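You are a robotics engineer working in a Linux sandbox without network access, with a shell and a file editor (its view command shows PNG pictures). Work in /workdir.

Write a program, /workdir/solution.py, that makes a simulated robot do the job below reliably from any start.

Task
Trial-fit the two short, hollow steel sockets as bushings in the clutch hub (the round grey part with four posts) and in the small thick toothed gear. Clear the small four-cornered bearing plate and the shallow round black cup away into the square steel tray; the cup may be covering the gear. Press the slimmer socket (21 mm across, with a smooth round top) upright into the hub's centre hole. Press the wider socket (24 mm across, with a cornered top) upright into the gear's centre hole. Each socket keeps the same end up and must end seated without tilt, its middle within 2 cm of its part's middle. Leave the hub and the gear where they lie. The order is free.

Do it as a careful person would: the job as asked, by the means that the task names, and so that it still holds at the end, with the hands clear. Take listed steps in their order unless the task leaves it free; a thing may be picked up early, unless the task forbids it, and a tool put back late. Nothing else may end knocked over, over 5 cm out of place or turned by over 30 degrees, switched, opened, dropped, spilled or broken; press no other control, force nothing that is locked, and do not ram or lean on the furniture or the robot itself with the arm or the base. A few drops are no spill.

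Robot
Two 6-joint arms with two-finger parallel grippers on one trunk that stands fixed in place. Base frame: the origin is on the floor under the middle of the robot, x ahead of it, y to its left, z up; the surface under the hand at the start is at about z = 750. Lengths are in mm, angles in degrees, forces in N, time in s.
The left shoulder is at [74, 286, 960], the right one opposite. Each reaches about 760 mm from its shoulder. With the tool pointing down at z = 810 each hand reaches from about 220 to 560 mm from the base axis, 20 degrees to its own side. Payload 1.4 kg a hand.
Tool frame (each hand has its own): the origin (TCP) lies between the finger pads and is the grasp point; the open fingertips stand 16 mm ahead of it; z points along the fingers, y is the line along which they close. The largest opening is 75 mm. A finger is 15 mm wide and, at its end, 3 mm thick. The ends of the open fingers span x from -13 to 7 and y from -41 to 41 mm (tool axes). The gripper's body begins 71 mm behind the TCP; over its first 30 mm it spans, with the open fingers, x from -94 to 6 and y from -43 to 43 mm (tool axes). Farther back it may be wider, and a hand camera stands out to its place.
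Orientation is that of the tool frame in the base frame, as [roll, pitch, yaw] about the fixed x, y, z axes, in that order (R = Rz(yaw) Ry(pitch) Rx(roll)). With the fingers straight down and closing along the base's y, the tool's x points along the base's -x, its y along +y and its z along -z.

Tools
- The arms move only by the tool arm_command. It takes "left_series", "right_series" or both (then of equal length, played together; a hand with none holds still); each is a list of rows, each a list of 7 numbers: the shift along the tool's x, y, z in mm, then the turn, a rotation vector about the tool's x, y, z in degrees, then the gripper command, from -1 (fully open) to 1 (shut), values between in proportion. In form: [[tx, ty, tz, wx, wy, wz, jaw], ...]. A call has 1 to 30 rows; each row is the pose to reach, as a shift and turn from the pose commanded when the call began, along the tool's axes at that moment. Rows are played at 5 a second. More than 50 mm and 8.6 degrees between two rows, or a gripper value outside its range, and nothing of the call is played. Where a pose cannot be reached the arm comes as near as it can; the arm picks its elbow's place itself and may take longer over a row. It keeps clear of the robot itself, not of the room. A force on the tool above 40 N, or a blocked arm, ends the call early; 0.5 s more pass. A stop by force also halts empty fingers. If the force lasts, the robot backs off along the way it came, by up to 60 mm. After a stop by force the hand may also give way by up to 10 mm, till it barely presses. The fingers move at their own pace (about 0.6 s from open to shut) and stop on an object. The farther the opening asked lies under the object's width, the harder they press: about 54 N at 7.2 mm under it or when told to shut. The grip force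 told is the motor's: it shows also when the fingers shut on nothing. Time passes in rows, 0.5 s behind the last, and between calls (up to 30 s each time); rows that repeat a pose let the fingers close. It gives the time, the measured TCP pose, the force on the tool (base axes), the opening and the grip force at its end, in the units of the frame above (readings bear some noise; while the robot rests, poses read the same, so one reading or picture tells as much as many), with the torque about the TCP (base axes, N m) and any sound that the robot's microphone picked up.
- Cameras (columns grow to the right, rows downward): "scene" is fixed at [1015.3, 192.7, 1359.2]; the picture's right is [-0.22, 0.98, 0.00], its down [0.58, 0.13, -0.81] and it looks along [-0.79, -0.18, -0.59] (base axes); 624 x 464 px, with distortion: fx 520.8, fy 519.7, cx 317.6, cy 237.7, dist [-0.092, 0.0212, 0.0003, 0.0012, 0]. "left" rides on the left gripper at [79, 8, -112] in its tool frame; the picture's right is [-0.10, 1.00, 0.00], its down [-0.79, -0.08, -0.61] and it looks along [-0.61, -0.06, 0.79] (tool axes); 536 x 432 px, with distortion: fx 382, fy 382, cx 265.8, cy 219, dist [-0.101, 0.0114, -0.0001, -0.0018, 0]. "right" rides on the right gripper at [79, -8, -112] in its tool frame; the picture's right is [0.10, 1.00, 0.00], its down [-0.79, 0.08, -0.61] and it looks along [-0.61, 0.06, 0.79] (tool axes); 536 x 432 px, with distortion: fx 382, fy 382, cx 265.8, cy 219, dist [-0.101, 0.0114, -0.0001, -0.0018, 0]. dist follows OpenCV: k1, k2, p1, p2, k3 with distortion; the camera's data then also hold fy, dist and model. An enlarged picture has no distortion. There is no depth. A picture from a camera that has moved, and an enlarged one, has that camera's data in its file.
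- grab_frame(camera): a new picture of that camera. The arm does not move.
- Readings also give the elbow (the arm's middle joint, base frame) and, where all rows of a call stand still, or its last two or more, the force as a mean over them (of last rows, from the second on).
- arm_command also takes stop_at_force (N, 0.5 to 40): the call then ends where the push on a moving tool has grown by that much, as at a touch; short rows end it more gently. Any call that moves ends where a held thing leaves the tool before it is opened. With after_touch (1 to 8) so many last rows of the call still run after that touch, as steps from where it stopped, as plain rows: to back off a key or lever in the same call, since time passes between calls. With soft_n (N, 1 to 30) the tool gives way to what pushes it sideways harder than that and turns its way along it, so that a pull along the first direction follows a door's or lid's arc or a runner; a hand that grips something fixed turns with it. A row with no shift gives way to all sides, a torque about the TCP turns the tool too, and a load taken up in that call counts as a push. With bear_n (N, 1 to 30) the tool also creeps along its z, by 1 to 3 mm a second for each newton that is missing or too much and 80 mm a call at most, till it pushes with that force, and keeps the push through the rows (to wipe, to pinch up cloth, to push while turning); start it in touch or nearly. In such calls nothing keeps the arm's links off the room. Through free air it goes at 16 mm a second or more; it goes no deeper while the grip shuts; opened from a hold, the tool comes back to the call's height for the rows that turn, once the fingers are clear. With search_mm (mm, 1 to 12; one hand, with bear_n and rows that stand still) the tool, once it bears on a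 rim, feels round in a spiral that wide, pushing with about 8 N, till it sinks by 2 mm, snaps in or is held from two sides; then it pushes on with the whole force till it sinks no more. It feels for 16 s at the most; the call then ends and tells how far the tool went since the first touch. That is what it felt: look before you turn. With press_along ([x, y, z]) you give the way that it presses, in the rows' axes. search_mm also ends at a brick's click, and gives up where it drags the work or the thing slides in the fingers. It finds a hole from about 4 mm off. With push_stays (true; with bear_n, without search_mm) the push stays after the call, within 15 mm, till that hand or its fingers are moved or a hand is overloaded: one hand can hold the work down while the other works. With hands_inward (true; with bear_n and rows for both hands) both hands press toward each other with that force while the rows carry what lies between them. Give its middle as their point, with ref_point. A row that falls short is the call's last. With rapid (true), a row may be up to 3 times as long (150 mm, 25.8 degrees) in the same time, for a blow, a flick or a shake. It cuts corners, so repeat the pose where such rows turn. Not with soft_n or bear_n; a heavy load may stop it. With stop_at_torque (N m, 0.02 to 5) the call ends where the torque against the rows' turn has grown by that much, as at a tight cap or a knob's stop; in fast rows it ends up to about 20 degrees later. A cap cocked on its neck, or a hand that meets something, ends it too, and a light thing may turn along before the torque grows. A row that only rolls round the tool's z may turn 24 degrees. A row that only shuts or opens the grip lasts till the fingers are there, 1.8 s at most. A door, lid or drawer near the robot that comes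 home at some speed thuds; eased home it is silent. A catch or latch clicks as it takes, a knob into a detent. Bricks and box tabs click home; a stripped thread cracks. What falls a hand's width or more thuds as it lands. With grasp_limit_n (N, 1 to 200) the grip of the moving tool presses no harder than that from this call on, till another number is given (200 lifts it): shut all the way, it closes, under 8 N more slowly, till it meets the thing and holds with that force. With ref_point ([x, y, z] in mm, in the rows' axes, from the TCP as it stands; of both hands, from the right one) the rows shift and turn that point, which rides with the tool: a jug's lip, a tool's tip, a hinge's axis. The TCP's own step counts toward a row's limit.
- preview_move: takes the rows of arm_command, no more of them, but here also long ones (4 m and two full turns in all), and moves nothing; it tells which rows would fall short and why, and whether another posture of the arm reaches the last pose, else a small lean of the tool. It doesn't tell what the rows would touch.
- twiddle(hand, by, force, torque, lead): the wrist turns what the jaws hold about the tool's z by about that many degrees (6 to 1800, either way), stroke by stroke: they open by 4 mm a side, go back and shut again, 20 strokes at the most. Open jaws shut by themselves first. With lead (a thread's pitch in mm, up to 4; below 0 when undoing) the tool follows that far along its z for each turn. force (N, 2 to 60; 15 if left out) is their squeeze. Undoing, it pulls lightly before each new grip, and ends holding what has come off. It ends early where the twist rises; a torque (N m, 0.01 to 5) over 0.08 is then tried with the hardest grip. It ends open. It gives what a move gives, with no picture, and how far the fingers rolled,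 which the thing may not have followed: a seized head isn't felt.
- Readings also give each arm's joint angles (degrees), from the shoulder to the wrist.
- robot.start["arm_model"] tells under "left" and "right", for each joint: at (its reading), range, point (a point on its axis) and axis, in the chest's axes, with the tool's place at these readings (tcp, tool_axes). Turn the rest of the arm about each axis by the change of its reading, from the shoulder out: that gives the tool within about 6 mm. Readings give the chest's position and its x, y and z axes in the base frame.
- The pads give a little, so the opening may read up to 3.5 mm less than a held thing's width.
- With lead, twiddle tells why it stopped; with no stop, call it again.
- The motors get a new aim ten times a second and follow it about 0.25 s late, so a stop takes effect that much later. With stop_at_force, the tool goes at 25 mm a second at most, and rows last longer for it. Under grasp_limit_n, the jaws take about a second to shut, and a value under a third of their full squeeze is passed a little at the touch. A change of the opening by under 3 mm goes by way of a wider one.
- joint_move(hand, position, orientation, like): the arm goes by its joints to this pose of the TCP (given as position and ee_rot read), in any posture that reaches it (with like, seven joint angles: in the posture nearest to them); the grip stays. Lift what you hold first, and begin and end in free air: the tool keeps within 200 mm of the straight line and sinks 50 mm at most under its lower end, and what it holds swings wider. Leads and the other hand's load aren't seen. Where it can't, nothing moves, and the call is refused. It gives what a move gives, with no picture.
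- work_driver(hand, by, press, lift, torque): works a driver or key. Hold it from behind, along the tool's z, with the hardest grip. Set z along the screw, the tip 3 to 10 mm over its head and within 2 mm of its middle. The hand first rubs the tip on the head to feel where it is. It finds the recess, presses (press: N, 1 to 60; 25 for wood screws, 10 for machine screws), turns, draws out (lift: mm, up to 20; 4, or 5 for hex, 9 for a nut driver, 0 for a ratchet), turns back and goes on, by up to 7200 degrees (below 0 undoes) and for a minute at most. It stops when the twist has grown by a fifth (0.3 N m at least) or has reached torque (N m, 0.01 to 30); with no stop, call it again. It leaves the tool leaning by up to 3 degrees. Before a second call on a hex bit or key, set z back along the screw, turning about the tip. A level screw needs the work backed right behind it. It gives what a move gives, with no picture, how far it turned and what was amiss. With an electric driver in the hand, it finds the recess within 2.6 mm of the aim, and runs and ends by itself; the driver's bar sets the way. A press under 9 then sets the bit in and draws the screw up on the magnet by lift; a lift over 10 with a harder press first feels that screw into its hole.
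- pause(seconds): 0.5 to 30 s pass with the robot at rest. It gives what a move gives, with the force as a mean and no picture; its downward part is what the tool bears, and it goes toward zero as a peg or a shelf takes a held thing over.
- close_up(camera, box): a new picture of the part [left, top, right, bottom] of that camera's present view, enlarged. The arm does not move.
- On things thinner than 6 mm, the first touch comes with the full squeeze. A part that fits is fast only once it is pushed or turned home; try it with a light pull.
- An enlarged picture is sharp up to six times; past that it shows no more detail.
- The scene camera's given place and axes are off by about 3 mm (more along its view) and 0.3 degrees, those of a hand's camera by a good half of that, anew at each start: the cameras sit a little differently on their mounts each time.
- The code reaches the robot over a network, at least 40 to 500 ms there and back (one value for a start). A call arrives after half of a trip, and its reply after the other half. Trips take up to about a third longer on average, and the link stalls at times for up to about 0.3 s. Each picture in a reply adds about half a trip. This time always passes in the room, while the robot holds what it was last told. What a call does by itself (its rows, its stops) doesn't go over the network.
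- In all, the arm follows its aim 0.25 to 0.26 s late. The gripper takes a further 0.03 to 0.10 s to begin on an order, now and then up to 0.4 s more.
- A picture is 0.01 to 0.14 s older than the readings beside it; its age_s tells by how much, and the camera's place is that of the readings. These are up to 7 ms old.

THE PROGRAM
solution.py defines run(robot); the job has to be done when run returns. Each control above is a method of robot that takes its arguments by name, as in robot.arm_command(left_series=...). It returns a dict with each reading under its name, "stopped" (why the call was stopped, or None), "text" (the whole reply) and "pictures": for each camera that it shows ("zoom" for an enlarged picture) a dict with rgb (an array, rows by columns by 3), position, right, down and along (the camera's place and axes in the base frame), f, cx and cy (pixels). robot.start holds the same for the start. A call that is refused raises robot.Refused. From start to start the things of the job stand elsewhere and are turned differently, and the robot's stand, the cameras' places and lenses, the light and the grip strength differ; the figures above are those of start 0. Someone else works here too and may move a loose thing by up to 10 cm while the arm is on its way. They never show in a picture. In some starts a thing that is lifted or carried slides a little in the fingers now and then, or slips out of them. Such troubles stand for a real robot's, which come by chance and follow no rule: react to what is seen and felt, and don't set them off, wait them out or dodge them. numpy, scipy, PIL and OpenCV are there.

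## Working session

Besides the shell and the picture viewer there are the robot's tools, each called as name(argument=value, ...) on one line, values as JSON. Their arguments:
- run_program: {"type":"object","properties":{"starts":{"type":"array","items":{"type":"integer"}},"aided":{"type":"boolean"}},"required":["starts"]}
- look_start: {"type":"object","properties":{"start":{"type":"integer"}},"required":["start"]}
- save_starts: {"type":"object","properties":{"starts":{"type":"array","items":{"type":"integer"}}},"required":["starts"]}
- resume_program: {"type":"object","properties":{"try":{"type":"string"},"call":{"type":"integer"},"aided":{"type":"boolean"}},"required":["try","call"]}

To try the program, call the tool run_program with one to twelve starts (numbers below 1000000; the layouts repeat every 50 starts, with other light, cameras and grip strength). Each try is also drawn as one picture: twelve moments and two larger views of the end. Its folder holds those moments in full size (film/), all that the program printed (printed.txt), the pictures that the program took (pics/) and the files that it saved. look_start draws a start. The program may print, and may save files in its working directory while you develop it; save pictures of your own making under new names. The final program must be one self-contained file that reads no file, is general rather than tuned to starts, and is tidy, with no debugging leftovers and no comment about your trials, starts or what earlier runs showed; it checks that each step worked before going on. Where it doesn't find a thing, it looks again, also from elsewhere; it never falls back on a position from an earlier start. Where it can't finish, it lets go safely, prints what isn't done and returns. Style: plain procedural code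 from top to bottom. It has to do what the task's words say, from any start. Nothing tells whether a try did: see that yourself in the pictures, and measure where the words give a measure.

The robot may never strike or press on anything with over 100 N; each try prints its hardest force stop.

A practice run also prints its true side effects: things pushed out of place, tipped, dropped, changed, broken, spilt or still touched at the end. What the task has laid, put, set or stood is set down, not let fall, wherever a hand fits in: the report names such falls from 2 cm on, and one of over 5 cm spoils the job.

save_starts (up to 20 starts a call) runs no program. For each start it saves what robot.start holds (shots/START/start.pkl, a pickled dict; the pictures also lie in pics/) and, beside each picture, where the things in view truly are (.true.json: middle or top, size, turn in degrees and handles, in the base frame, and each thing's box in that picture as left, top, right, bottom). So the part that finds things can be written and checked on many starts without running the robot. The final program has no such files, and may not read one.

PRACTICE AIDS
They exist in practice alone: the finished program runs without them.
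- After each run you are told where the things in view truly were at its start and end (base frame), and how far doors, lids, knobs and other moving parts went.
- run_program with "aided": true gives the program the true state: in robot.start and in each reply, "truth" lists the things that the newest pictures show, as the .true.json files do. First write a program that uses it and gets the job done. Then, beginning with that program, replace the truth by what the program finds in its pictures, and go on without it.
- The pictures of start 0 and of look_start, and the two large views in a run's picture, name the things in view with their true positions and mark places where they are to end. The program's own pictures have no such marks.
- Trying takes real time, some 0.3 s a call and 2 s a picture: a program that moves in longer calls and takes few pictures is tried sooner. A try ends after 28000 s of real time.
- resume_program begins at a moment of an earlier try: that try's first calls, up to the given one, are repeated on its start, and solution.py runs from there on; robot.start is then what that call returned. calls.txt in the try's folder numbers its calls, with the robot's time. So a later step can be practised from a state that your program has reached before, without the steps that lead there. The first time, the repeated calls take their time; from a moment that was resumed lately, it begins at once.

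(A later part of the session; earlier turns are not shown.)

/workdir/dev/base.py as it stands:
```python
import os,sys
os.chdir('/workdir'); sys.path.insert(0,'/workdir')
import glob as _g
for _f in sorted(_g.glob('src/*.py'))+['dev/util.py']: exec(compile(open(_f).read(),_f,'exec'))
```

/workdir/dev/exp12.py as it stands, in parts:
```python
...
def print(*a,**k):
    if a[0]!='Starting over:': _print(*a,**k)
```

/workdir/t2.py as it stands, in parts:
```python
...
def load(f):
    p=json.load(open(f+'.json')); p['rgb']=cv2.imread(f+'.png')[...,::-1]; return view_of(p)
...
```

```bash
cd /workdir && cat src/30_survey.py src/60_press.py
```

```text
# ---------------------------------------------------------------- finding the parts

CLEARED = ("cup", "plate")
HOST = {"wide": "gear", "slim": "hub"}
MOUTH = {"wide": 14.9, "slim": 18.3}
SEAT_DEPTH = 14.2
TRAY_FLOOR = 4.0
SOLIDS = {"hub": [(56, 6), (39, 21), (29, 32)], "gear": [(29, 15)], "cup": [(28, 15)], "plate": [(34, 5), (16, 12)],
          "slim": [(11, 28)], "wide": [(12, 28)], "stool": [(112, 167)]}
FACES = {"cup": {"cup": 0, "upturned cup": 0.1}, "plate": {"plate": 0, "upturned plate": 0.02}}
WORK_LOW, WORK_HIGH = np.array([120, -620]), np.array([820, 560])


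def score(part):
    return part["score"]


def first(entry):
    return entry[0]


def doubted(fit, doubt):
    return dict(fit, score=score(fit) - doubt)


def best_fit(view, guesses, freedom=None):
    fits = [dict(fitted([view], guess, freedom), sight=guess["pos"] - view["pos"]) for guess in guesses]
    return max(fits, key=score, default={"score": 0})


def resting_fits(view, spot):
    """How each socket in each posture best fits the view near this spot. In doubt a socket stands upright."""
    fits = [best_fit(view, sorted(overlaid(view, guesses), key=score)[-2:])
            for name in SOCKETS for guesses in postures(name, spot)]
    return [doubted(fit, 0.03 * tilt_of(fit) / 90) for fit in fits]


def sloping_fits(view, kind, place):
    """Fits of the cup or plate resting aslope near this place, its face towards the camera. In doubt it lies level."""
    freedom, steepest, fits = [5, 5, 5, 10, 10, 5 * (kind in YAWS)], 45 if kind in YAWS else 65, []
    slopes = [np.array([0, 0, 0, a, b, 0]) for a in range(-60, 61, 10) for b in range(-60, 61, 10)
              if a == b == 0 or np.hypot(a, b) < steepest and unit(view["pos"] - place) @ turn([a, b, 0])[:, 2] > 0.4]
    rough = overlaid(view, [nudged(standing(kind, place, yaw), slope) for yaw in YAWS.get(kind, [0])[::2] for slope in slopes])
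    for guess in sorted(rough, key=score)[-4:]:
        fit = best_fit(view, [fitted([view], guess, freedom)], freedom)
        if abs(fit["pos"][2] - place[2]) < 20 and fit["rot"][:, 2] @ guess["rot"][:, 2] > 0.96:
            fits.append(doubted(fit, 0.06))
    return fits


def at_level(part, z):
    """The part moved along the line of sight on which it was found, till its foot is at height z."""
    return shifted(part, part["sight"] * (z - part["pos"][2]) / part["sight"][2])


def over_tray(job, place):
    tray = job["parts"].get("tray")
    return bool(tray) and abs((place - tray["pos"]) @ tray["rot"][:, :2]).max() < 80


def in_tray(job, name):
    return name in job["parts"] and over_tray(job, job["parts"][name]["pos"])


def mouth_of(job, name):
    return job["parts"][HOST[name]]["pos"] + MOUTH[name] * UP


def depth_of(job, name):
    """How deep a socket stands in its part's hole."""
    if not {name, HOST[name]} <= set(job["parts"]):
        return -np.inf
    off = mouth_of(job, name) - job["parts"][name]["pos"]
    return off[2] if norm(off[:2]) < 5 else -np.inf


def mosaic(job, view, across):
    size = np.array(view["rgb"].shape[1::-1])
    tile = size / (across - 0.5)
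    corners = np.linspace(0, size - tile, across)
    return stitched([enlarged(job, view, [x, y, x + tile[0], y + tile[1]]) for x in corners[:, 0] for y in corners[:, 1]])


def dark_places(view):
    """Places where something of the cup's size is much darker than what lies around it."""
    cell, z = 3.0, TABLE + 20
    grey, seen = top_view(view, view["rgb"].mean(2), WORK_LOW, ((WORK_HIGH - WORK_LOW) / cell).astype(int), cell, z)
    large, small = (cv2.getStructuringElement(cv2.MORPH_ELLIPSE, (size, size)) for size in (25, 9))
    darkness = cv2.morphologyEx(blur(np.log(grey + 12), 1), cv2.MORPH_BLACKHAT, large) * seen
    blobs = blur(cv2.morphologyEx(darkness, cv2.MORPH_OPEN, small), 3)
    return [np.r_[WORK_LOW + cell * np.array(place), z - 7] for _, place in peaks(blobs, 3, 15)]


def level_fits(large, kind, low, high, count):
    size = 1.3 * norm(EDGES[kind][:, :3]).max() + 20
    return [best_fit(cropped(large, guess["pos"], size), [guess])
            for guess in candidates(large, kind, low, high, count, TABLE + 8 * (kind == "cup"))]


def find(large, name, last):
    """Fits of a part in the view, till one convinces: at its last place, level anywhere, upturned, and aslope.

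    At its last place a part counts as seen even when partly covered."""
    fits, places = level_fits(large, name, last["pos"] - 10, last["pos"] + 10, 1) if last else [], []
    if name not in CLEARED:
        fits += [dict(fit, score=0.7) for fit in fits if score(fit) > 0.45 and norm(fit["pos"] - last["pos"]) < 3]
    for kind, doubt in FACES.get(name, {name: 0}).items():
        if all(score(fit) < 0.8 for fit in fits):
            level = sorted(level_fits(large, kind, WORK_LOW, WORK_HIGH, 6), key=score)
            fits += [doubted(fit, doubt) for fit in level]
            places += [fit["pos"] for fit in level[-2:]]
    if name in CLEARED and all(score(fit) < 0.8 for fit in fits):
        for place in places + dark_places(large) * (name == "cup"):
            for kind, doubt in FACES[name].items():
                fits += [doubted(fit, doubt) for fit in sloping_fits(cropped(large, place, 65), kind, place)]
    return fits


def uncovered(view, parts, corner, shape, cell, z):
    """Where a top view of the plane at height z shows none of these parts."""
    free = np.ones(shape, np.float32)
    for name, part in parts.items():
        if name == "tray":
            points = np.array([[x, y, top] for x in (-87, 87) for y in (-87, 87) for top in (0, 40)])
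        else:
            points = hull(name) * [1.06, 1.06, 1]
        cells = (on_level(view, project(view, placed(part, points)), z)[:, :2] - corner) / cell
        cv2.fillConvexPoly(free, cv2.convexHull(cells[:, ::-1].astype(np.int32)), 0)
    return free


def small_things(view, parts):
    """Places where something of a socket's size stands out, each with a doubt that it stands alone on the bench."""
    cell, z = 0.7, TABLE + 22
    shape = ((WORK_HIGH - WORK_LOW) / cell).astype(int)
    grid = np.float32(WORK_LOW) + cell * np.dstack(np.indices(shape, np.float32))
    rgb, seen = top_view(view, view["rgb"], WORK_LOW, shape, cell, z)
    free = seen * uncovered(view, parts, WORK_LOW, shape, cell, z)
    fine, coarse = (edge_field(rgb, sigma)[..., 2] + 1e-9 for sigma in (0.6, 1.5))
    looks = np.dstack([np.log(coarse) / 2, 5 * np.log((rgb[..., 0] + 1) / (rgb[..., 2] + 1))])
    distance = np.where(free > 0, norm(grid - parts["hub"]["pos"][:2]), np.inf)
    bench = distance < distance.min() + 75
    usual = np.percentile(looks[bench], 60, 0)
    strong = free * fine / (fine + 12 * np.median(fine[bench]))
    radii = cell * norm(np.dstack(np.mgrid[-45:46, -45:46]))
    disc, band = (area / np.float32(area.sum()) for area in (abs(radii - 9) < 3, abs(radii - 25) < 6))
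    clutter = (cv2.filter2D(strong, -1, band) + 0.02) / (cv2.filter2D(free, -1, band) + 0.02)
    reach = np.min([norm(grid - base[:2]) for base in BASE.values()], 0)
    found = []
    for _, (i, j) in peaks(cv2.filter2D(strong, -1, disc) - 1.3 * clutter - (reach > 680), 30, 30):
        around = np.vstack([ring(radius, TABLE, grid[i, j])[:, :3] for radius in (20, 26, 32)])
        cells = (on_level(view, project(view, around), z)[:, :2] - WORK_LOW) / cell
        unlike = usual - np.percentile(sample(looks, cells[None, :, ::-1])[0], 60, 0)
        doubt = (unlike - [0.15, 0.4]).clip(0, 0.3).sum() + 3 * max(clutter[i, j] - 0.17, 0)
        found.append((np.r_[grid[i, j], TABLE], doubt + max(reach[i, j] - 560, 0) / 300))
    return found


def state_of(socket):
    """How a socket rests and, if upright, which one it is. Fallen over, the two look alike."""
    return "lying" if is_lying(socket) else "on its head" if tilt_of(socket) else socket["kind"]


def trust(job, socket):
    """What looks from close by have said for or against this socket resting so at this place."""
    value = 0.0
    for spot, state in job["notes"]:
        if norm((spot - socket["pos"])[:2]) < 8:
            value = 0.3 if state == state_of(socket) else min(value, 0) - 0.3
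    return value


def socket_options(job, view, place, doubt):
    """The sockets as fitted at this place, each with a rank for how likely it is to be there."""
    return [(score(fit) - doubt + trust(job, fit), fit) for fit in resting_fits(view, place)]


def search_sockets(job, view, large, expected):
    """Choose the likeliest places for the two sockets. One that is not seen on the bench is sought in its hole."""
    parts = job["parts"]
    things = [(max(map(first, socket_options(job, cropped(large, place, 55), place, doubt))), place, doubt)
              for place, doubt in small_things(large, parts) if doubt < 0.5]
    options = [option for _, place, doubt in sorted(things, key=first)[-4:]
               for option in socket_options(job, close_up(job, view, place + 14 * UP, 25), place, doubt)]
    for name in SOCKETS:
        if HOST[name] in parts:
            mouth = mouth_of(job, name)
            entered = standing(name, mouth - SEAT_DEPTH / 2 * UP, 0)
            options.append((0.42 + trust(job, entered), entered))
            if "sunk" in expected.get(name, ()) and norm((expected[name]["pos"] - mouth)[:2]) < 4:
                options.append((1.2, expected[name]))
    log('  options', [(round(r, 2), s['kind'], s['pos'][:2].round(), tilt_of(s)) for r, s in sorted(options, key=first)[:-9:-1]])
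    pairs = [(a + b, (one, other)) for a, one in options for b, other in options
             if (one["kind"], other["kind"]) == SOCKETS and min(a, b) > 0.2 and norm(one["pos"] - other["pos"]) > 15]
    singles = [(rank, (socket,)) for rank, socket in options if rank > 0.2]
    for socket in max(pairs + singles + [(0, ())], key=first)[1]:
        parts.setdefault(socket["kind"], socket)


def supported(job, name):
    """The cup or plate, moved along its line of sight till it bears on the bench or on something there."""
    floor = TABLE + (TRAY_FLOOR if in_tray(job, name) else MOUTH["wide"] * (name == "cup" and "gear" not in job["parts"]))
    for rise in range(45):
        part = at_level(job["parts"][name], floor + rise)
        rim, core = (placed(part, hull(name) * [share, share, 1]) for share in (0.9, 0.4))
        if rim[:, 2].min() > floor - 0.5 and clearance(job, core, CLEARED + SOCKETS) > -0.5:
            break
    return part


def search(job, view, large, expected):
    """Add to the known parts those that this view shows."""
    parts = job["parts"]
    names = ["tray", "hub", "cup", "gear", "plate"] + ["stool"] * (view["camera"] == "scene")
    fits = [(score(fit), name, fit) for name in names if name not in parts for fit in find(large, name, expected.get(name))]
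    for value, name, fit in sorted(fits, key=first, reverse=True):
        taken = any(norm((part["pos"] - fit["pos"])[:2]) < 25 for other, part in parts.items() if other != "tray")
        if value > 0.68 and name not in parts and (name in ("tray", "hub") or not taken):
            parts[name] = fit
            log('  search', fit['kind'], fit['pos'], fit['rot'][:2, 2] * 57, round(value, 2))
    for name in CLEARED:
        if name in parts:
            parts[name] = supported(job, name)
    if "hub" in parts:
        search_sockets(job, view, large, expected)


def chart_of(view, parts):
    """The bench's grain as the scene camera sees it, without the things that stand on it."""
    return grain(view, MAP_CORNER, MAP_SHAPE) * uncovered(view, parts, MAP_CORNER, MAP_SHAPE, MAP_CELL, TABLE)


def missing(job):
    hidden = ["gear"] * ("cup" in job["parts"] and not in_tray(job, "cup"))
    return [name for name in ("tray", "hub", "gear", "cup", "plate", *SOCKETS) if name not in [*job["parts"], *hidden]]


def survey(job):
    """Find all parts anew: with the scene camera, and what that does not show, with the hands' cameras."""
    expected, job["parts"] = job["parts"], {}
    job["scene"] = grab(job, "scene")
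    large = mosaic(job, job["scene"], 4)
    search(job, job["scene"], large, expected)
    job["chart"] = chart_of(large, job["parts"])
    for hand, swing in (("left", -25), ("right", 25), ("left", 10), ("right", -15), ("left", -50), ("right", 50)):
        if missing(job):
            swing_to(job, hand, swing)
            view = look(job, hand)
            search(job, view, mosaic(job, view, 3), expected)
            park(job, hand)


def sight_in_hole(job, hand, view, name):
    """Find from close by how deep a socket stands in its part's hole."""
    job["parts"].pop(name)
    sighted(job, hand, view, HOST[name])
    mouth = mouth_of(job, name)
    zoom = masked(job, hand, close_up(job, view, mouth + 12 * UP, 30))
    guesses = [dict(standing(name, mouth - depth * UP, yaw), sunk=SEAT_DEPTH + 1)
               for depth in np.linspace(0, SEAT_DEPTH, 11) for yaw in range(0, 60, 12)]
    found = max((fitted([zoom], guess, [0.1, 0.1, 3, 0, 0, 5]) for guess in guesses), key=score)
    log('  INHOLE', found['pos'] - mouth, round(score(found), 2), rel(name))
    job["notes"].append((mouth, state_of(found) if score(found) > 0.58 else None))
    if score(found) <= 0.58:
        raise RuntimeError(f"the {name} socket does not stand in the {HOST[name]}")
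    job["parts"][name] = found
    return found


def sight_socket(job, hand, view, name):
    """Find a socket on the bench again from close by, and note which one it is and how it rests."""
    part = job["parts"][name]
    found = max(resting_fits(masked(job, hand, close_up(job, view, middle_of(part), 28)), part["pos"]), key=score)
    state = state_of(found) if score(found) > (0.42 if is_lying(found) else 0.52) else None
    log('  sighted', name, state_of(found), found['pos'], found['pos'] - part['pos'], round(score(found), 2), 'yaw', round(yaw_of(found), 1))
    job["notes"] += [(part["pos"], None)] + [(found["pos"], state)] * bool(state)
    if state != state_of(part):
        raise RuntimeError(f"the {name} socket is not as it was thought to be")
    job["parts"][name] = dict(found, kind=name)
    return found


def sighted(job, hand, view, name, anew=False):
    """Find a part again from close by. anew also questions its height and slope."""
    if name in SOCKETS:
        return (sight_in_hole if depth_of(job, name) > -3 else sight_socket)(job, hand, view, name)
    part, radius, top = job["parts"][name], SOLIDS[name][0][0], SOLIDS[name][-1][1]
    kind, place = "posts" if name == "hub" else part["kind"], part["pos"]
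    zoom = masked(job, hand, close_up(job, view, place + top / 2 * UP, min(radius + 16, 48)))
    found = best_fit(zoom, [dict(part, kind=kind)] + candidates(zoom, kind, place - 10, place + 10, 3, place[2]))
    for z in (3, 15, 27) if anew and score(found) < 0.7 else ():
        found = max([found, *sloping_fits(zoom, kind, at_level(part, TABLE + z)["pos"])], key=score)
    lookalike = best_fit(zoom, candidates(zoom, "gear", place - 25, place + 25, 2) if name == "cup" else [])
    log('  sighted', found['kind'], found['pos'], found['pos'] - part['pos'], found['rot'][:2, 2] * 57, round(score(found), 2), 'yaw', round(yaw_of(found), 1), round(score(lookalike), 2))
    if score(found) <= max(0.5, score(lookalike)):
        raise RuntimeError(f"the {name} is not where it was thought to be")
    job["parts"][name] = found
    return found


def sight_load(job, hand, view):
    """Find how far the held socket has slid along its axis between the fingers, or swung round in them."""
    held = job[hand]["held"]
    socket = compose(true_pose(job, hand), held)
    zoom = close_up(job, view, placed(socket, SOCKET_HEIGHT / 2 * UP), 26)
    zoom = relative(socket, masked(job, hand, zoom, with_load=False))
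    slid = max((fitted([zoom], dict(held, pos=z * UP, rot=np.eye(3)), [0.05, 0.05, 3, 0, 0, 3])
                for z in range(-9, 5)), key=score)
    swings = [turn([0, pitch, 0]) for pitch in range(-18, 37, 6)]
    swung = max((fitted([zoom], dict(held, pos=18 * UP + rot @ ((z - 18) * UP), rot=rot), [2, 0.05, 3, 0, 8, 3])
                 for rot in swings for z in range(-8, 5, 2)), key=score)
    log('  load', slid['pos'], round(score(slid), 2), swung['pos'], turn_vector(swung['rot']), round(score(swung), 2))
    askew = score(swung) > score(slid) + 0.1
    job[hand]["held"] = compose(held, swung if askew else dict(slid, rot=np.eye(3)))
    if askew and norm(turn_vector(swung["rot"])) > 5 or max(score(slid), score(swung)) < 0.55:
        raise RuntimeError("the socket sits askew in the fingers")


# ---------------------------------------------------------------- pressing a socket in

ENTRY_FORCE = {"wide": 15.0, "slim": 19.0}
SEAT_FORCE = {"wide": 19.0, "slim": 24.0}
TWIST_STEP = 5.0
SPLINE_FROM_POST, SPLINE_PITCH = 12.6, 15.0


def foot_of(job, hand):
    return placed(true_pose(job, hand), job[hand]["held"]["pos"])


def in_step(job, name, heading):
    """The nearest heading at which the held socket can mesh with the hub's splines."""
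    if name == "slim":
        return heading + wrap(yaw_of(job["parts"]["hub"]) + SPLINE_FROM_POST - heading, SPLINE_PITCH)
    return heading


def rock(job, hand, heading, tilt, force, swings):
    """Bear on the socket where it is, twisting it to and fro. Gives its foot's place from the hole's mouth."""
    name, foot, frame = job[hand]["held"]["kind"], foot_of(job, hand), turn([0, 0, heading])
    aside = ((foot - mouth_of(job, name)) @ frame)[1]
    poses = [holding_pose(job, hand, foot, heading + twist, tilt) for twist in [0] + [3, 4, 0, -3, -4, 0] * swings]
    straight(job, hand, poses[0], push=force * frame @ [0.1, np.clip(-0.05 * aside, -0.1, 0.1), -1], then=poses[1:])
    view = look(job, hand)
    host = fitted([view], fitted([view], job["parts"][HOST[name]]))
    job["parts"][HOST[name]] = host if score(host) > 0.65 else sighted(job, hand, view, HOST[name])
    off = (foot_of(job, hand) - mouth_of(job, name)) @ frame
    log('  ROCK hd %.0f t%.0f' % (heading, tilt), off, 'ph %.0f' % (heading - in_step(job, name, heading)), 'Fz', job['reading'][hand + '_ft_force'][2], rel(name))
    return off


def is_cocked(off):
    """Whether the hand has run on beyond the hole, as when the socket hangs on its rim and swings in the fingers."""
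    return off[0] > 2.8 and off[2] > -8 or norm(off[:2]) > 6


def land(job, hand, name, heading):
    """Set the tilted socket down just short of its hole, so that its low edge dips into it."""
    mouth = mouth_of(job, name)
    pose = holding_pose(job, hand, mouth + turn([0, 0, heading]) @ [-2.5, 0, 0], heading, HOOK_TILT)
    settle(job, hand, shifted(pose, 5 * UP), 1.3)
    for below in (2, 4, 6):
        straight(job, hand, shifted(pose, -below * UP), 2, push=NO_FORCE)
        if foot_of(job, hand)[2] < mouth[2] + 0.5:
            break
    log('  LAND', below, (foot_of(job, hand) - mouth) @ turn([0, 0, heading]))


def twist_in(job, hand, name, headings):
    """Press the low edge against the hole's wall and turn on through the headings till the socket sinks.

    Gives the heading at which it did, or None."""
    rim, yaw = -1.0, yaw_of(job["parts"][HOST[name]])
    for heading in headings:
        off = rock(job, hand, heading, HOOK_TILT, ENTRY_FORCE[name], 1)
        rim = max(rim, off[2])
        turned = abs(wrap(yaw_of(job["parts"][HOST[name]]) - yaw, 90))
        if not is_cocked(off) and (off[2] < rim - 0.9 or turned > 3):
            heading = in_step(job, name, heading)
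            off = rock(job, hand, heading, HOOK_TILT / 3, ENTRY_FORCE[name], int(off[2] > rim - 5))
        if is_cocked(off):
            break
        if off[2] < rim - 3.2 or turned > 9:
            return heading
    return None


def grip_higher(job, hand, name, heading):
    """Shift the fingers to the top of a socket that has entered its hole."""
    release(job, hand, 8)
    socket = standing(name, sight_in_hole(job, hand, look(job, hand), name)["pos"], heading)
    lean = np.degrees(np.arccos(-true_pose(job, hand)["rot"][2, 2])) + HOOK_TILT / 3
    settle(job, hand, grip_pose(name, socket["pos"], heading, lean, PRESS_LEVEL), 1.5)
    shut_on(job, hand, name)
    job[hand]["held"] = relative(true_pose(job, hand), socket)
    del job["parts"][name]
    log('  REGRIP', job[hand]['held']['pos'], gap_of(job, hand), rel(name))


def push_home(job, hand, name, heading):
    """Stand the socket upright and press it down till it sinks no more. Gives its depth."""
    depth = 0.0
    for count in range(12):
        off = rock(job, hand, heading, 0, SEAT_FORCE[name], 2)
        progress, depth = -off[2] - depth, -off[2]
        if is_cocked(off):
            return 0.0
        if progress < 0.8 and (depth > SEAT_DEPTH - 2 or count > 3):
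            break
    return depth


def lift_off(job, hand, name):
    """Raise the hand a little from the socket's part. If the part comes along, set it down again and give False."""
    straight(job, hand, true_pose(job, hand), push=NO_FORCE)
    look(job, hand)
    down, host = true_pose(job, hand), job["parts"][HOST[name]]
    view = settle(job, hand, shifted(down, 11 * UP), 3)
    guesses = [host, compose(true_pose(job, hand), relative(down, host))]
    for _ in range(3):
        guesses = [fitted([view], guess, [5, 5, 5, 2, 2, 5]) for guess in guesses]
    stayed = max(guesses, key=score)["pos"][2] < TABLE + 2.5
    log('  LIFT', stayed, [(g['pos'] - host['pos'], round(score(g), 2)) for g in guesses])
    if not stayed:
        straight(job, hand, down, 2, push=-2 * UP)
    return stayed


def leave_socket(job, hand, name):
    """Let go of a socket in its hole without taking its part along, and see how deep it stands."""
    release(job, hand, 6)
    for twist in (10, -20, 10):
        if lift_off(job, hand, name):
            break
        set_gap(job, hand, gap_of(job, hand))
        straight(job, hand, nudged(true_pose(job, hand), np.array([0, 0, 0, 0, 0, twist])), push=-6 * UP)
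    settle(job, hand, shifted(true_pose(job, hand), 12 * UP), 3)
    set_gap(job, hand, OPENING[name])
    sight_in_hole(job, hand, look(job, hand), name)


def press_in(job, name):
    plan = approach(job, name, best_plan)
    if not plan:
        raise RuntimeError(f"no hand reaches both the {name} socket and the {HOST[name]}")
    hand, lean = plan["hand"], plan["lean"]
    entered = depth_of(job, name) > 2
    heading = pick_up(job, name, plan)
    if entered and (push_home(job, hand, name, heading) > 8 or not lift_off(job, hand, name)):
        return leave_socket(job, hand, name)
    _, spot, middle = best_delivery(job, hand, name, lean, gap_of(job, hand))
    if spot is None:
        raise RuntimeError(f"the {HOST[name]} is out of reach")
    view = carry(job, hand, holding_pose(job, hand, spot, middle))
    for way in (1, -1, 1, -1):
        sight_load(job, hand, view)
        sighted(job, hand, view, HOST[name])
        headings = middle + wrap(in_step(job, name, middle) - middle, TWIST_STEP) + way * TWIST_STEP * np.r_[-4, -4:5]
        land(job, hand, name, headings[0])
        heading = twist_in(job, hand, name, headings)
        if heading is not None:
            grip_higher(job, hand, name, heading)
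        if heading is not None and push_home(job, hand, name, heading) > 8 or not lift_off(job, hand, name):
            return leave_socket(job, hand, name)
        view = look(job, hand)
    raise RuntimeError(f"the {name} socket did not go in")
```

```bash
cd /workdir && cat dev/hook.py; cat lg.sh steps.sh; ./steps.sh 037; ./lg.sh 037_start108 1 60
```

```text
# ======== development hooks
import pickle,time,sys
np.set_printoptions(precision=1,suppress=True,linewidth=200)
LOG=open('log.txt','w')
def log(*a): print(*a,file=LOG,flush=True)
NAMES={'clutch lifter plate':'plate','steel soaking tray':'tray','socket21':'slim','socket24':'wide','clutch hub':'hub','oil spinner cup':'cup','primary drive gear':'gear','low round stool':'stool'}
TR={}; CF=open('calls.pkl','wb')
def rel(n):
    if n not in TR or HOST[n] not in TR: return ''
    return 'true %s H%d yaw %d tilt %d'%(np.subtract(TR[n]['centre'],TR[HOST[n]]['centre']).astype(int),TR[HOST[n]]['yaw'],wrap(TR[n]['yaw']-TR[HOST[n]]['yaw'],45),TR[n]['tilt'])
def note_truth(r):
    for t in r.get('truth') or []:
        n=t['name']
        if n=='socket': n+=str(int(t['size'][0]))
        if n in NAMES:
            n=NAMES[n]; k=lambda t:(t['centre'],t['yaw'],t['tilt'])
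            if n not in TR or k(TR[n])!=k(t): log('      TRUE',n,*k(t),t['foot_top_z'])
            TR[n]=t
class Spy:
    def __init__(s,robot): s.r=robot; s.start=robot.start; s.Refused=robot.Refused; s.n=0; s.pic=0; note_truth(s.start)
    def __getattr__(s,name):
        def f(**kw):
            r=getattr(s.r,name)(**kw); s.n+=1
            if r.get('pictures'): s.pic+=1
            if name=='arm_command':
                h='left' if 'left_series' in kw else 'right'; o={k:v for k,v in kw.items() if 'series' not in k}
                ex={k:v for k,v in r.items() if not k.startswith(('left_','right_','chest')) and 'joints allow' not in k and k not in('text','truth','pictures','clock') and v is not None}
                log('    #%d t%.0f'%(s.n,r['clock']),h[0],len(kw[h+'_series']),r[h+'_position'],'F',r[h+'_ft_force'],'gap',r[h+'_finger_gap'],r[h+'_gripper_force'],o or '','EXTRA' if ex else '',ex or '')
            if name=='arm_command': pickle.dump((s.n,kw,{k:v for k,v in r.items() if k not in('text','truth','pictures')}),CF); CF.flush()
            note_truth(r); r.pop('truth',None)
            return r
        return f
VF=open('views.pkl','wb')
def keep(job,v,tag):
    pickle.dump(dict({k:v[k] for k in('pos','rot','f','c','dist')},pic=job['robot'].pic,tag=tag,truth=dict(TR),sure=v.get('sure'),
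        gaps={h:gap_of(job,h) for h in HANDS},held={h:job[h].get('held') for h in HANDS if h in job},
        tools={h:true_pose(job,h) for h in HANDS if h in job},parts={k:dict(p) for k,p in job['parts'].items() if p}),VF); VF.flush()
_look=look
def look(job,hand,*a):
    v=_look(job,hand,*a); p=true_pose(job,hand); keep(job,v,'look '+hand)
    log('    look pic',job['robot'].pic,hand[0],v.get('agreeing'),'tool',p['pos'],Rotation.from_matrix(p['rot']@DOWN).as_euler('ZYX',degrees=True),'shift',job[hand]['shift'],turn_vector(job[hand]['twist']))
    return v
_enlarged=enlarged
def enlarged(job,view,box):
    f=sys._getframe(1); names=[]
    while f and len(names)<4: names.append(f.f_code.co_name); f=f.f_back
    v=_enlarged(job,view,box); keep(job,v,'zoom '+view['camera']+' '+' '.join(names))
    if 'mosaic' not in names: log('    zoom pic',job['robot'].pic,view['camera'])
    return v
_run=run
def run(robot):
    t=time.time(); robot=Spy(robot)
    try: _run(robot)
    except Exception as e:
        import traceback; log(traceback.format_exc()); print("CRASH",repr(e))
    finally: print('real %.0f s, cpu %.0f, calls %d, pics %d'%(time.time()-t,time.process_time(),robot.n,robot.pic))
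#!/bin/bash
# lg.sh run step-index [lines]
awk '/^STEP/{n++} n=='$2 /workdir/runs/$1/log.txt | grep -vE "search|options|zoom" | sed 's/  */ /g; s/np.float64//g; s/ shift.*\] \[/ tw[/; s/ look pic//; s/\.0,/,/g; s/\(\.[0-9]\)[0-9]*/\1/g; s/ t[0-9]* \([lr]\) / \1/; s/,//g; s/EXTRA {.stops so.*//; s/EXTRA.*hand):/STOP/; s/; the comm.*//; s/\(gap [0-9.]*\) [0-9.]*/\1/' | cut -c1-120 | head -${3:-60}
#!/bin/bash
# steps.sh run [pattern]
grep -E "${2:-^(STEP|TROUBLE|SURVEY|Trace|.*Error)}" /workdir/runs/$1/log.txt | sed 's/np.float64//g; s/array//g; s/\(\.[0-9][0-9]\)[0-9]*/\1/g; s/[](),[]//g; s/\. / /g; s/  */ /g; s/SURVEY/S/; s/ true//g; s/as it was thought to be//; s/where it was thought to be/there/' | cut -c1-110 | uniq | tr '\n' ';' | sed 's/STEP/\n*/g'; echo

STEP plate
 plan plate inf []
 drag 2.8 ['right' array([-12.5 21.7 0. ])]
 #28 r21 [327.9 -206.4 1006.6] F [0.3 -1.5 -1.0] gap 75.0 
 26 r 629 tool [ 321.7 -200.8 1006.5] [19.8 -6.5 0.8] tw[-0. -3.8 0.4]
 #30 r24 [712.7 -10 843.1] F [-7 -2.5 1.7] gap 75.0 
 27 r 33 tool [697.3 -9.3 854.1] [-60.2 1.5 59.9] tw[-2.7 0.2 0.1]
 drag inf []
 #32 r30 [333.3 -357.9 1010.7] F [-3.9 0.5 -1.1] gap 75.0 
 #33 r13 [134.8 -568.8 1005.5] F [-0.2 1 -0.1] gap 75.0 
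 drag 3.3 ['left' array([-21.7 -12.5 0. ])]
 #34 l21 [323.7 202.3 1011.1] F [-3 0.3 -2.6] gap 75.0 
 28 l 381 tool [ 320.7 210.8 1010. ] [-21.6 0.6 4. ] tw[-3.7 4.5 1.8]
 #36 l24 [707.1 25 827.3] F [-1.1 0.9 -0.6] gap 75.0 
 29 l 111 tool [699.1 31.4 804.8] [ 85.4 -7.6 -42.8] tw[-4.6 -3.9 3.1]
 drag 3.1 ['left' array([-12.9 48.3 0. ])]
 #38 l17 [705.6 -18.9 811.2] F [-8.9 4.7 1.4] gap 0.0 
 30 l 38 tool [698.7 -9.7 786.8] [ 82. 0.3 -45.9] tw[-4.3 -4.2 2.4]
 #40 l13 [701.8 -21.6 810.5] F [-2.6 2.6 0.0] gap 0.0 
 31 l 39 tool [694.5 -12.4 785.2] [ 81.3 0.2 -45. ] tw[-4.3 -4.3 2.4]
 sighted plate [694.3 19.6 750. ] [-0. -0.1 0. ] [0. 0.] 0.8 yaw 42.7 0
 #43 l14 [701.8 -19.4 790.8] F [5.9 -3.9 -2.0] gap 0.0 
 #44 l13 [705.2 -23.6 810.5] F [-5.1 2.5 -0.3] gap 0.0 
 #45 l14 [700.9 -19.4 789.8] F [3.9 -2.1 -0.7] gap 0.0 
 33 l 47 tool [691.4 -12. 765.9] [ 80.9 -0.3 -44. ] tw[-4.6 -4.2 2.6]
 #47 l14 [707.3 -19.2 804.4] F [-7.5 4.2 2.3] gap 0.0 
 #48 l13 [703.3 -20.5 792.6] F [-10.5 4.8 2.7] gap 0.0 
 #49 l13 [708.2 -19.4 807.4] F [-9.6 4.6 1.8] gap 0.0 
 34 l 41 tool [696.6 -12.7 783.4] [ 81.2 0.2 -45.6] tw[-4.5 -4.2 2.7]
 #51 l15 [705.5 -17.9 790.4] F [-2.7 0.4 1.5] gap 0.0 
 #52 l14 [710.7 -19.7 809.6] F [-8.2 4 2.0] gap 0.0 
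 #53 l15 [708.3 -20.4 789.7] F [7.8 -3.7 0.2] gap 0.0 
 TRUE plate [703 18 756.0] -89.0 0 [750 762.0]
 35 l 39 tool [697.5 -12. 766.4] [ 81.1 0.6 -46.1] tw[-4.3 -4. 2.4]
 #55 l15 [702.6 -19.5 796.9] F [-0.5 0.2 0.6] gap 0.0 
 #56 l15 [705.7 -20 791.3] F [-9.9 3.9 2.0] gap 0.0 
 #57 l15 [706.3 -19.3 792.9] F [9.7 -4.3 -2.0] gap 0.0 
 36 l 45 tool [693.4 -9. 768.2] [ 81.4 -0.3 -44.6] tw[-4.6 -4.2 2.5]
 #59 l16 [704.6 -19 783.2] F [11.1 -4.2 -1.5] gap 0.0 STOP the force on the tool passed its limit at 40 N (the readings 
TROUBLE the left arm was stopped: stopped in row 9 (left hand): the force on the tool passed its limit at 40 N (the read
 #60 l27 [694.7 -15.5 850.3] F [14.4 -6.7 -2.6] gap 0.0 STOP the force on the tool passed its limit at 40 N (the reading
TROUBLE in let_go the left arm was stopped: stopped in row 15 (left hand): the force on the tool passed its limit at 40 
 #61 l30 [338.3 319.4 1013.0] F [4.4 0.3 2.2] gap 74.8 
 TRUE stool [716 353 833.0] -90.0 0 [750 917.0]
 #62 l15 [131.5 570.7 1004.0] F [0.7 4 0.6] gap 74.8 grep: /workdir/runs/037/log.txt: No such file or directory
```

```bash
cd /workdir && grep -m2 "TROUBLE" runs/037_start108/log.txt | cut -c1-900; ./steps.sh 037_start108; ./steps.sh 037_start58; cat > /tmp/a.py <<'E'
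import pickle,sys
import numpy as np
run=sys.argv[1]; a,b=int(sys.argv[2]),int(sys.argv[3])
f=open(f'/workdir/runs/{run}/calls.pkl','rb')
while True:
    try: n,kw,r=pickle.load(f)
    except EOFError: break
    if a<=n<=b:
        h='left' if 'left_series' in kw else 'right'
        print(n,h[0],len(kw[h+'_series']),np.round(kw[h+'_series'][0][:6],1),np.round(kw[h+'_series'][-1][:6],1),r[h+'_joint angles'],r[h+'_ft_force'],bool(r['stopped']))
E
python /tmp/a.py 037_start108 34 62
```

```text
TROUBLE the left arm was stopped: stopped in row 9 (left hand): the force on the tool passed its limit at 40 N (the readings are from after the stop); the commanded pose is now the measured one
TROUBLE in let_go the left arm was stopped: stopped in row 15 (left hand): the force on the tool passed its limit at 40 N (the readings are from after the stop); the commanded pose is now the measured one

* plate;TROUBLE the left arm was stopped: stopped in row 9 left hand: the force on the tool passed its limit at 40 N t;TROUBLE in let_go the left arm was stopped: stopped in row 15 left hand: the force on the tool passed its limi;
* plate;TROUBLE the left arm was stopped: stopped in row 7 left hand: the force on the tool passed its limit at 40 N t;TROUBLE in let_go the left arm was stopped: stopped in row 9 left hand: the force on the tool passed its limit;TROUBLE in let_go the left arm was stopped: stopped in row 7 left hand: the force on the tool passed its limit;TROUBLE in let_go the left arm was stopped: stopped in row 5 left hand: the force on the tool passed its limit;
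* plate;TROUBLE the left arm was stopped: stopped in row 3 left hand: the force on the tool passed its limit at 40 N t;TROUBLE in let_go the left arm was stopped: stopped in row 10 left hand: the force on the tool passed its limi;
* plate;TROUBLE the plate is out of easy reach;

* plate;TROUBLE the plate is out of easy reach;
* plate;TROUBLE the plate is out of easy reach;
* plate;TROUBLE the plate is out of easy reach;
* plate;TROUBLE the plate is out of easy reach;
34 l 21 [-5.5 -1.8 -0.   0.5 -0.9 -0.4] [ 304.7 -282.5  -16.3    5.7   -0.9   95.4] [20.4, 8.4, 0.0, 87.9, 79.7, 90.3, 0.4] [-3.0, 0.3, -2.6] False
36 l 24 [-20.4  -1.3  12.8  -0.9  -0.7  -4.1] [-408.3  -32.8  215.    27.7  -42.1  -98.5] [23.1, 73.3, 0.0, 40.1, 20.9, 104.8, 100.5] [-1.1, 0.9, -0.6] False
38 l 17 [ 7.   1.9  1.3  0.2  1.4 -0.4] [45.1 10.8  9.5  2.   8.6 -2.7] [24.9, 78.6, 0.0, 36.7, 14.9, 98.7, 103.7] [-8.9, 4.7, 1.4] False
40 l 13 [ 1.5 -0.7 -2.6 -0.5  0.2  0.7] [ 3.5 -2.3 -5.4 -0.9  0.4  1.1] [25.1, 78.7, 0.0, 36.1, 16.2, 98.2, 103.5] [-2.6, 2.6, 0.0] False
43 l 14 [-2.   4.8  4.8 -0.  -0.1  0. ] [-4.8 10.5 11.3 -0.  -0.2  0.1] [24.9, 81.2, 0.0, 35.0, 15.5, 98.1, 103.0] [5.9, -3.9, -2.0] False
44 l 13 [  4.5 -12.1  -7.8   1.    0.4  -0.4] [  5.7 -15.3  -9.9   1.3   0.5  -0.6] [25.1, 80.0, 0.0, 34.0, 16.2, 97.9, 103.2] [-5.1, 2.5, -0.3] False
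45 l 14 [-3.8 10.9  6.1 -0.9 -0.4  0.2] [-8.3 23.1 12.6 -1.8 -1.   0.5] [24.9, 81.1, 0.0, 35.4, 15.3, 98.0, 103.1] [3.9, -2.1, -0.7] False
47 l 14 [-0.5 -5.4 -0.9  0.7  0.  -0.3] [ -0.6 -11.3  -2.1   1.4   0.1  -0.7] [24.8, 80.5, 0.0, 34.5, 15.1, 98.2, 103.1] [-7.5, 4.2, 2.3] False
48 l 13 [ 1.6  6.8  1.8 -0.7  0.2  0.2] [ 2.5 11.3  3.5 -1.1  0.3  0.3] [25.0, 81.2, 0.0, 35.3, 14.5, 98.2, 103.3] [-10.5, 4.8, 2.7] False
49 l 13 [-2.8 -6.9 -2.4  0.4 -0.1  0. ] [ -2.9 -12.8  -5.2   0.9  -0.1   0. ] [24.7, 80.7, 0.0, 33.5, 15.9, 98.1, 103.2] [-9.6, 4.6, 1.8] False
51 l 15 [-0.9  5.5  3.2 -0.5 -0.   0.1] [-1.9 11.6  7.3 -0.9 -0.1  0.2] [24.7, 82.3, 0.0, 33.2, 15.6, 98.0, 102.9] [-2.7, 0.4, 1.5] False
52 l 14 [ 0.9 -6.3 -3.   0.5  0.1 -0.5] [  2.1 -14.1  -7.    1.    0.3  -0.8] [24.6, 81.6, 0.0, 31.4, 16.6, 97.8, 103.3] [-8.2, 4.0, 2.0] False
53 l 15 [-1.9 16.3  7.5 -1.3 -0.5  0.7] [-2.7 27.4 12.1 -2.2 -0.8  1.1] [24.8, 83.0, 0.0, 33.1, 13.6, 98.0, 103.1] [7.8, -3.7, 0.2] False
55 l 15 [  3.6 -15.6  -9.6   0.7   0.1   0.1] [  4.2 -18.2 -13.2   0.1  -0.1   0.3] [24.9, 82.4, 0.0, 30.3, 20.0, 98.0, 103.1] [-0.5, 0.2, 0.6] False
56 l 15 [-0.5  3.2  3.5  0.4 -0.  -0. ] [-1.4  8.7  9.2  0.8 -0.1 -0. ] [24.9, 83.2, 0.0, 31.1, 17.2, 98.2, 102.9] [-9.9, 3.9, 2.0] False
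57 l 15 [  2.  -14.3  -7.8   1.3   0.3  -0.6] [  2.4 -16.9  -9.5   1.5   0.3  -0.7] [24.9, 82.8, 0.0, 31.7, 16.7, 98.4, 103.1] [9.7, -4.3, -2.0] False
59 l 16 [ 0.4  8.8  5.  -0.9  0.2  0.1] [ 2.2  5.7  4.5 -0.7  0.5  0.1] [24.9, 84.1, 0.0, 30.5, 17.4, 98.3, 103.0] [11.1, -4.2, -1.5] True
60 l 27 [ 1.  -9.  -7.3  0.2  0.  -0. ] [  6.5 -66.9 -59.6   0.6   0.1  -0.1] [24.9, 75.4, 0.0, 30.9, 28.3, 98.3, 103.0] [14.4, -6.7, -2.6] True
61 l 30 [ -0.1  -0.1 -16.   -1.6   0.2   4.7] [-256.   158.5 -417.   -38.7   25.2   74.3] [-4.3, 7.1, 0.0, 88.9, 79.2, 89.2, -1.0] [4.4, 0.3, 2.2] False
62 l 15 [-2.  22.4  7.  -1.3  2.5 -5.5] [190.  263.1 -13.3  -5.5   1.8 -72. ] [-75.1, 9.9, 0.0, 88.1, 80.2, 90.3, 0.6] [0.7, 4.0, 0.6] False
```

```bash
cd /workdir && ./steps.sh 037_start39; ./steps.sh 037_start89; ./steps.sh 037_start8;  ./steps.sh 037_start25; ./steps.sh 037_start75; ./steps.sh 037_start53; ls runs/037_start108
```

```text
* plate;TROUBLE row 1 steps farther than a row can; nothing moved;
* plate;

* plate;TROUBLE row 1 steps farther than a row can; nothing moved;TROUBLE in let_go row 1 steps farther than a row can; nothing moved;
* plate;

* plate;

* plate;

* plate;

* plate;
calls.pkl
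calls.txt
film
film.png
log.txt
pics
printed.txt
solution.py
views.pkl
```

```bash
cd /workdir && grep -n -A22 "^def .*drag\|^def push_plate\|^def pull_" src_bak4/*.py runs/036_start8/solution.py | cut -c1-200 | head -90; ls runs/037_start108/pics | head -80 | tr '\n' ' '; cat dev/f10.py; cat dev/plan_test.py
```

```text
src_bak4/50_handle.py:114:def drag_pose(hand, foot, lean, roll):
src_bak4/50_handle.py-115-    """The tool's pose with the edge of its shut fingers on the plate's boss; on its side the hand reaches farthest."""
src_bak4/50_handle.py-116-    heading = bearing(foot - BASE[hand])
src_bak4/50_handle.py-117-    rot = attitude(heading, lean) @ turn([0, 0, roll])
src_bak4/50_handle.py-118-    return {"pos": foot + turn([0, 0, heading]) @ [-6, 0, 12] - rot @ [0, -3 * np.sign(roll), TIP], "rot": rot}
src_bak4/50_handle.py-119-
src_bak4/50_handle.py-120-
src_bak4/50_handle.py-121-def draw_plate_nearer(job):
src_bak4/50_handle.py-122-    """Slide a plate that lies too far out for a grip towards the arm that serves the tray."""
src_bak4/50_handle.py-123-    foot, shape = job["parts"]["plate"]["pos"], gripper_points(0)
src_bak4/50_handle.py-124-    home = min(BASE.values(), key=lambda base: norm(base - job["parts"]["tray"]["pos"]))
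src_bak4/50_handle.py-125-    room = min(room_at(job, foot, "plate") - 0.5, 40)
src_bak4/50_handle.py-126-    shifts = [turn([0, 0, angle]) @ [length, 0, 0] for angle in range(0, 360, 10) for length in (30, 50, 70)]
src_bak4/50_handle.py-127-    shift = min((s for s in shifts if room_at(job, np.linspace(foot, foot + s, 12), "plate") > room),
src_bak4/50_handle.py-128-                key=lambda s: norm(foot + s - home), default=np.zeros(3))
src_bak4/50_handle.py-129-    cost, hand, lean, roll = min(
src_bak4/50_handle.py-130-        (max(awkwardness(job, hand, drag_pose(hand, place, lean, roll), shape, ["plate"]) for place in (foot, foot + shift))
src_bak4/50_handle.py-131-         + (lean / 60) ** 2, hand, lean, roll) for hand in HANDS for lean in range(15, 58, 3) for roll in (-90, 90))
src_bak4/50_handle.py-132-    log('  drag', cost, hand, lean, roll, shift)
src_bak4/50_handle.py-133-    if cost == np.inf:
src_bak4/50_handle.py-134-        raise RuntimeError("the plate is out of reach")
src_bak4/50_handle.py-135-    hover(job, hand, drag_pose(hand, foot, lean, roll))
src_bak4/50_handle.py-136-    job[hand]["gap"] = 0
000_left.json 000_left.png 000_right.json 000_right.png 000_scene.json 000_scene.png 001_left.json 001_left.png 002_zoom.json 002_zoom.png 005_right.json 005_right.png 006_zoom.json 006_zoom.png 009_scene.json 009_scene.png 010_zoom.json 010_zoom.png 011_zoom.json 011_zoom.png 012_zoom.json 012_zoom.png 013_zoom.json 013_zoom.png 014_zoom.json 014_zoom.png 015_zoom.json 015_zoom.png 016_zoom.json 016_zoom.png 017_zoom.json 017_zoom.png 018_zoom.json 018_zoom.png 019_zoom.json 019_zoom.png 020_zoom.json 020_zoom.png 021_zoom.json 021_zoom.png 022_zoom.json 022_zoom.png 023_zoom.json 023_zoom.png 024_zoom.json 024_zoom.png 025_zoom.json 025_zoom.png 026_zoom.json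 026_zoom.png 028_zoom.json 028_zoom.png 029_zoom.json 029_zoom.png 030_zoom.json 030_zoom.png 033_right.json 033_right.png 036_right.json 036_right.png 042_left.json 042_left.png 045_left.json 045_left.png 048_left.json 048_left.png 050_left.json 050_left.png 051_zoom.json 051_zoom.png 057_left.json 057_left.png 062_left.json 062_left.png 068_left.json 068_left.png 073_left.json 073_left.png 080_scene.json 080_scene.png exec(open('/workdir/dev/plan_test.py').read().split("if __name__")[0])
def log(*a): print(*[str(x).replace('np.float64','') for x in a])
print([tuple(layout(s)['parts']['hub']['pos'][:2].astype(int).tolist()) for s in range(40) if layout(s)['parts']['gear']['pos'][0]>500])
for s,hub in ((8,None),(25,None),(39,None),(3,None),(25,[610,30,750.])):
    job=layout(s); t=time.time()
    if hub: job['parts']['hub']['pos']=np.array(hub)
    p=best_push(job,'plate',HANDS)
    if p: print(s,joints_of(p['hand'],p['pose']).round(),np.degrees(np.arccos(-p['pose']['rot'][2,2])),time.time()-t); job['parts']['plate']['pos']+=p['shift']
    else: job['most lean']=54
    best_plan(job,'plate',HANDS)
exec(open('/workdir/dev/base.py').read())
def layout(s):
    T={}
    for c in ['scene','left','right']: T.update(truth(json.load(open(f'shots/{s}/pics/000_{c}.true.json'))['things']))
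    job={'most lean':48,'parts':{n:dict(kind=n,pos=np.r_[t['centre'][:2],t['foot_top_z'][0]],rot=turn([0,0,t['yaw']+45*(n=='plate')])) for n,t in T.items()}}
    for h in HANDS: job[h]={'shift':np.zeros(3),'twist':np.eye(3),'failed':[]}
    return job
if __name__=='__main__':
  for s in map(int,sys.argv[1:]):
    job=layout(s); out='%2d'%s; t=time.time()
    for n in('cup','plate','wide','slim'):
        p=best_plan(job,n)
        if p:
            h,hd,l=p; q=joints_of(h,grip_pose(n,job['parts'][n]['pos'],hd,l)); c2,spot,h2=best_delivery(job,h,n,l,GRIP_WIDTH[n]); q2=joints_of(h,grip_pose(n,spot,h2,l))
            out+=' | %s %s l%2d a%3d e%3d/%3d c%.1f'%(n,h[0],l,hd-bearing(job['parts'][n]['pos']-BASE[h]),q[2],q2[2],c2); job['parts'][n]['pos']=spot-14*UP*(n in SOCKETS)
        else: out+=' | %s NONE L%.0f R%.0f          '%(n,*[norm((job['parts'][n]['pos']-BASE[h])[:2]) for h in HANDS])
    print(out,'%.0fs'%(time.time()-t))
```

```bash
cd /workdir && sed -n 136,160p src_bak4/50_handle.py; grep -l "drag" runs/*/log.txt | tr '\n' ' '; python - <<'E'
from PIL import Image
a=Image.open('/workdir/runs/037_start108/pics/051_zoom.png'); b=Image.open('/workdir/runs/037_start108/pics/009_scene.png')
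c=Image.new('RGB',(a.width+b.width,max(a.height,b.height))); c.paste(a,(0,0)); c.paste(b,(a.width,0)); c.save('/workdir/v/a.png')
E
```

```text
    job[hand]["gap"] = 0
    view = settle(job, hand, shifted(drag_pose(hand, foot, lean, roll), 15 * UP), 2)
    foot = sighted(job, hand, view, "plate")["pos"]
    settle(job, hand, shifted(drag_pose(hand, foot, lean, roll), 3 * UP), 1.5)
    for share in np.linspace(0, 1, 5):
        straight(job, hand, drag_pose(hand, foot + share * shift, lean, roll), 3, push=-5 * UP + 3 * unit(share * shift))
        look(job, hand)
    straight(job, hand, shifted(true_pose(job, hand), 5 * UP), push=NO_FORCE)
    job["parts"]["plate"] = shifted(job["parts"]["plate"], shift)


def clear_away(job, name):
    plan = approach(job, name)
    if not plan and name == "plate":
        return draw_plate_nearer(job)
    if not plan:
        raise RuntimeError(f"no hand reaches both the {name} and the tray")
    hand, _, lean = plan
    pick_up(job, name, *plan)
    _, spot, heading = best_delivery(job, hand, name, lean)
    if spot is None:
        raise RuntimeError("the tray is out of reach")
    pose = holding_pose(job, hand, spot, heading)
    check_tray(job, carry(job, hand, pose))
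    set_down(job, hand, pose)
runs/021_start8/log.txt runs/034_start14/log.txt runs/034_start18/log.txt runs/034_start2/log.txt runs/034_start21/log.txt runs/034_start28/log.txt runs/034_start3/log.txt runs/034_start7/log.txt runs/035_start3/log.txt runs/036_start25/log.txt runs/036_start3/log.txt runs/036_start39/log.txt runs/036_start8/log.txt runs/037_start108/log.txt runs/037_start25/log.txt runs/037_start39/log.txt runs/037_start53/log.txt runs/037_start58/log.txt runs/037_start75/log.txt runs/037_start8/log.txt runs/037_start89/log.txt 
```

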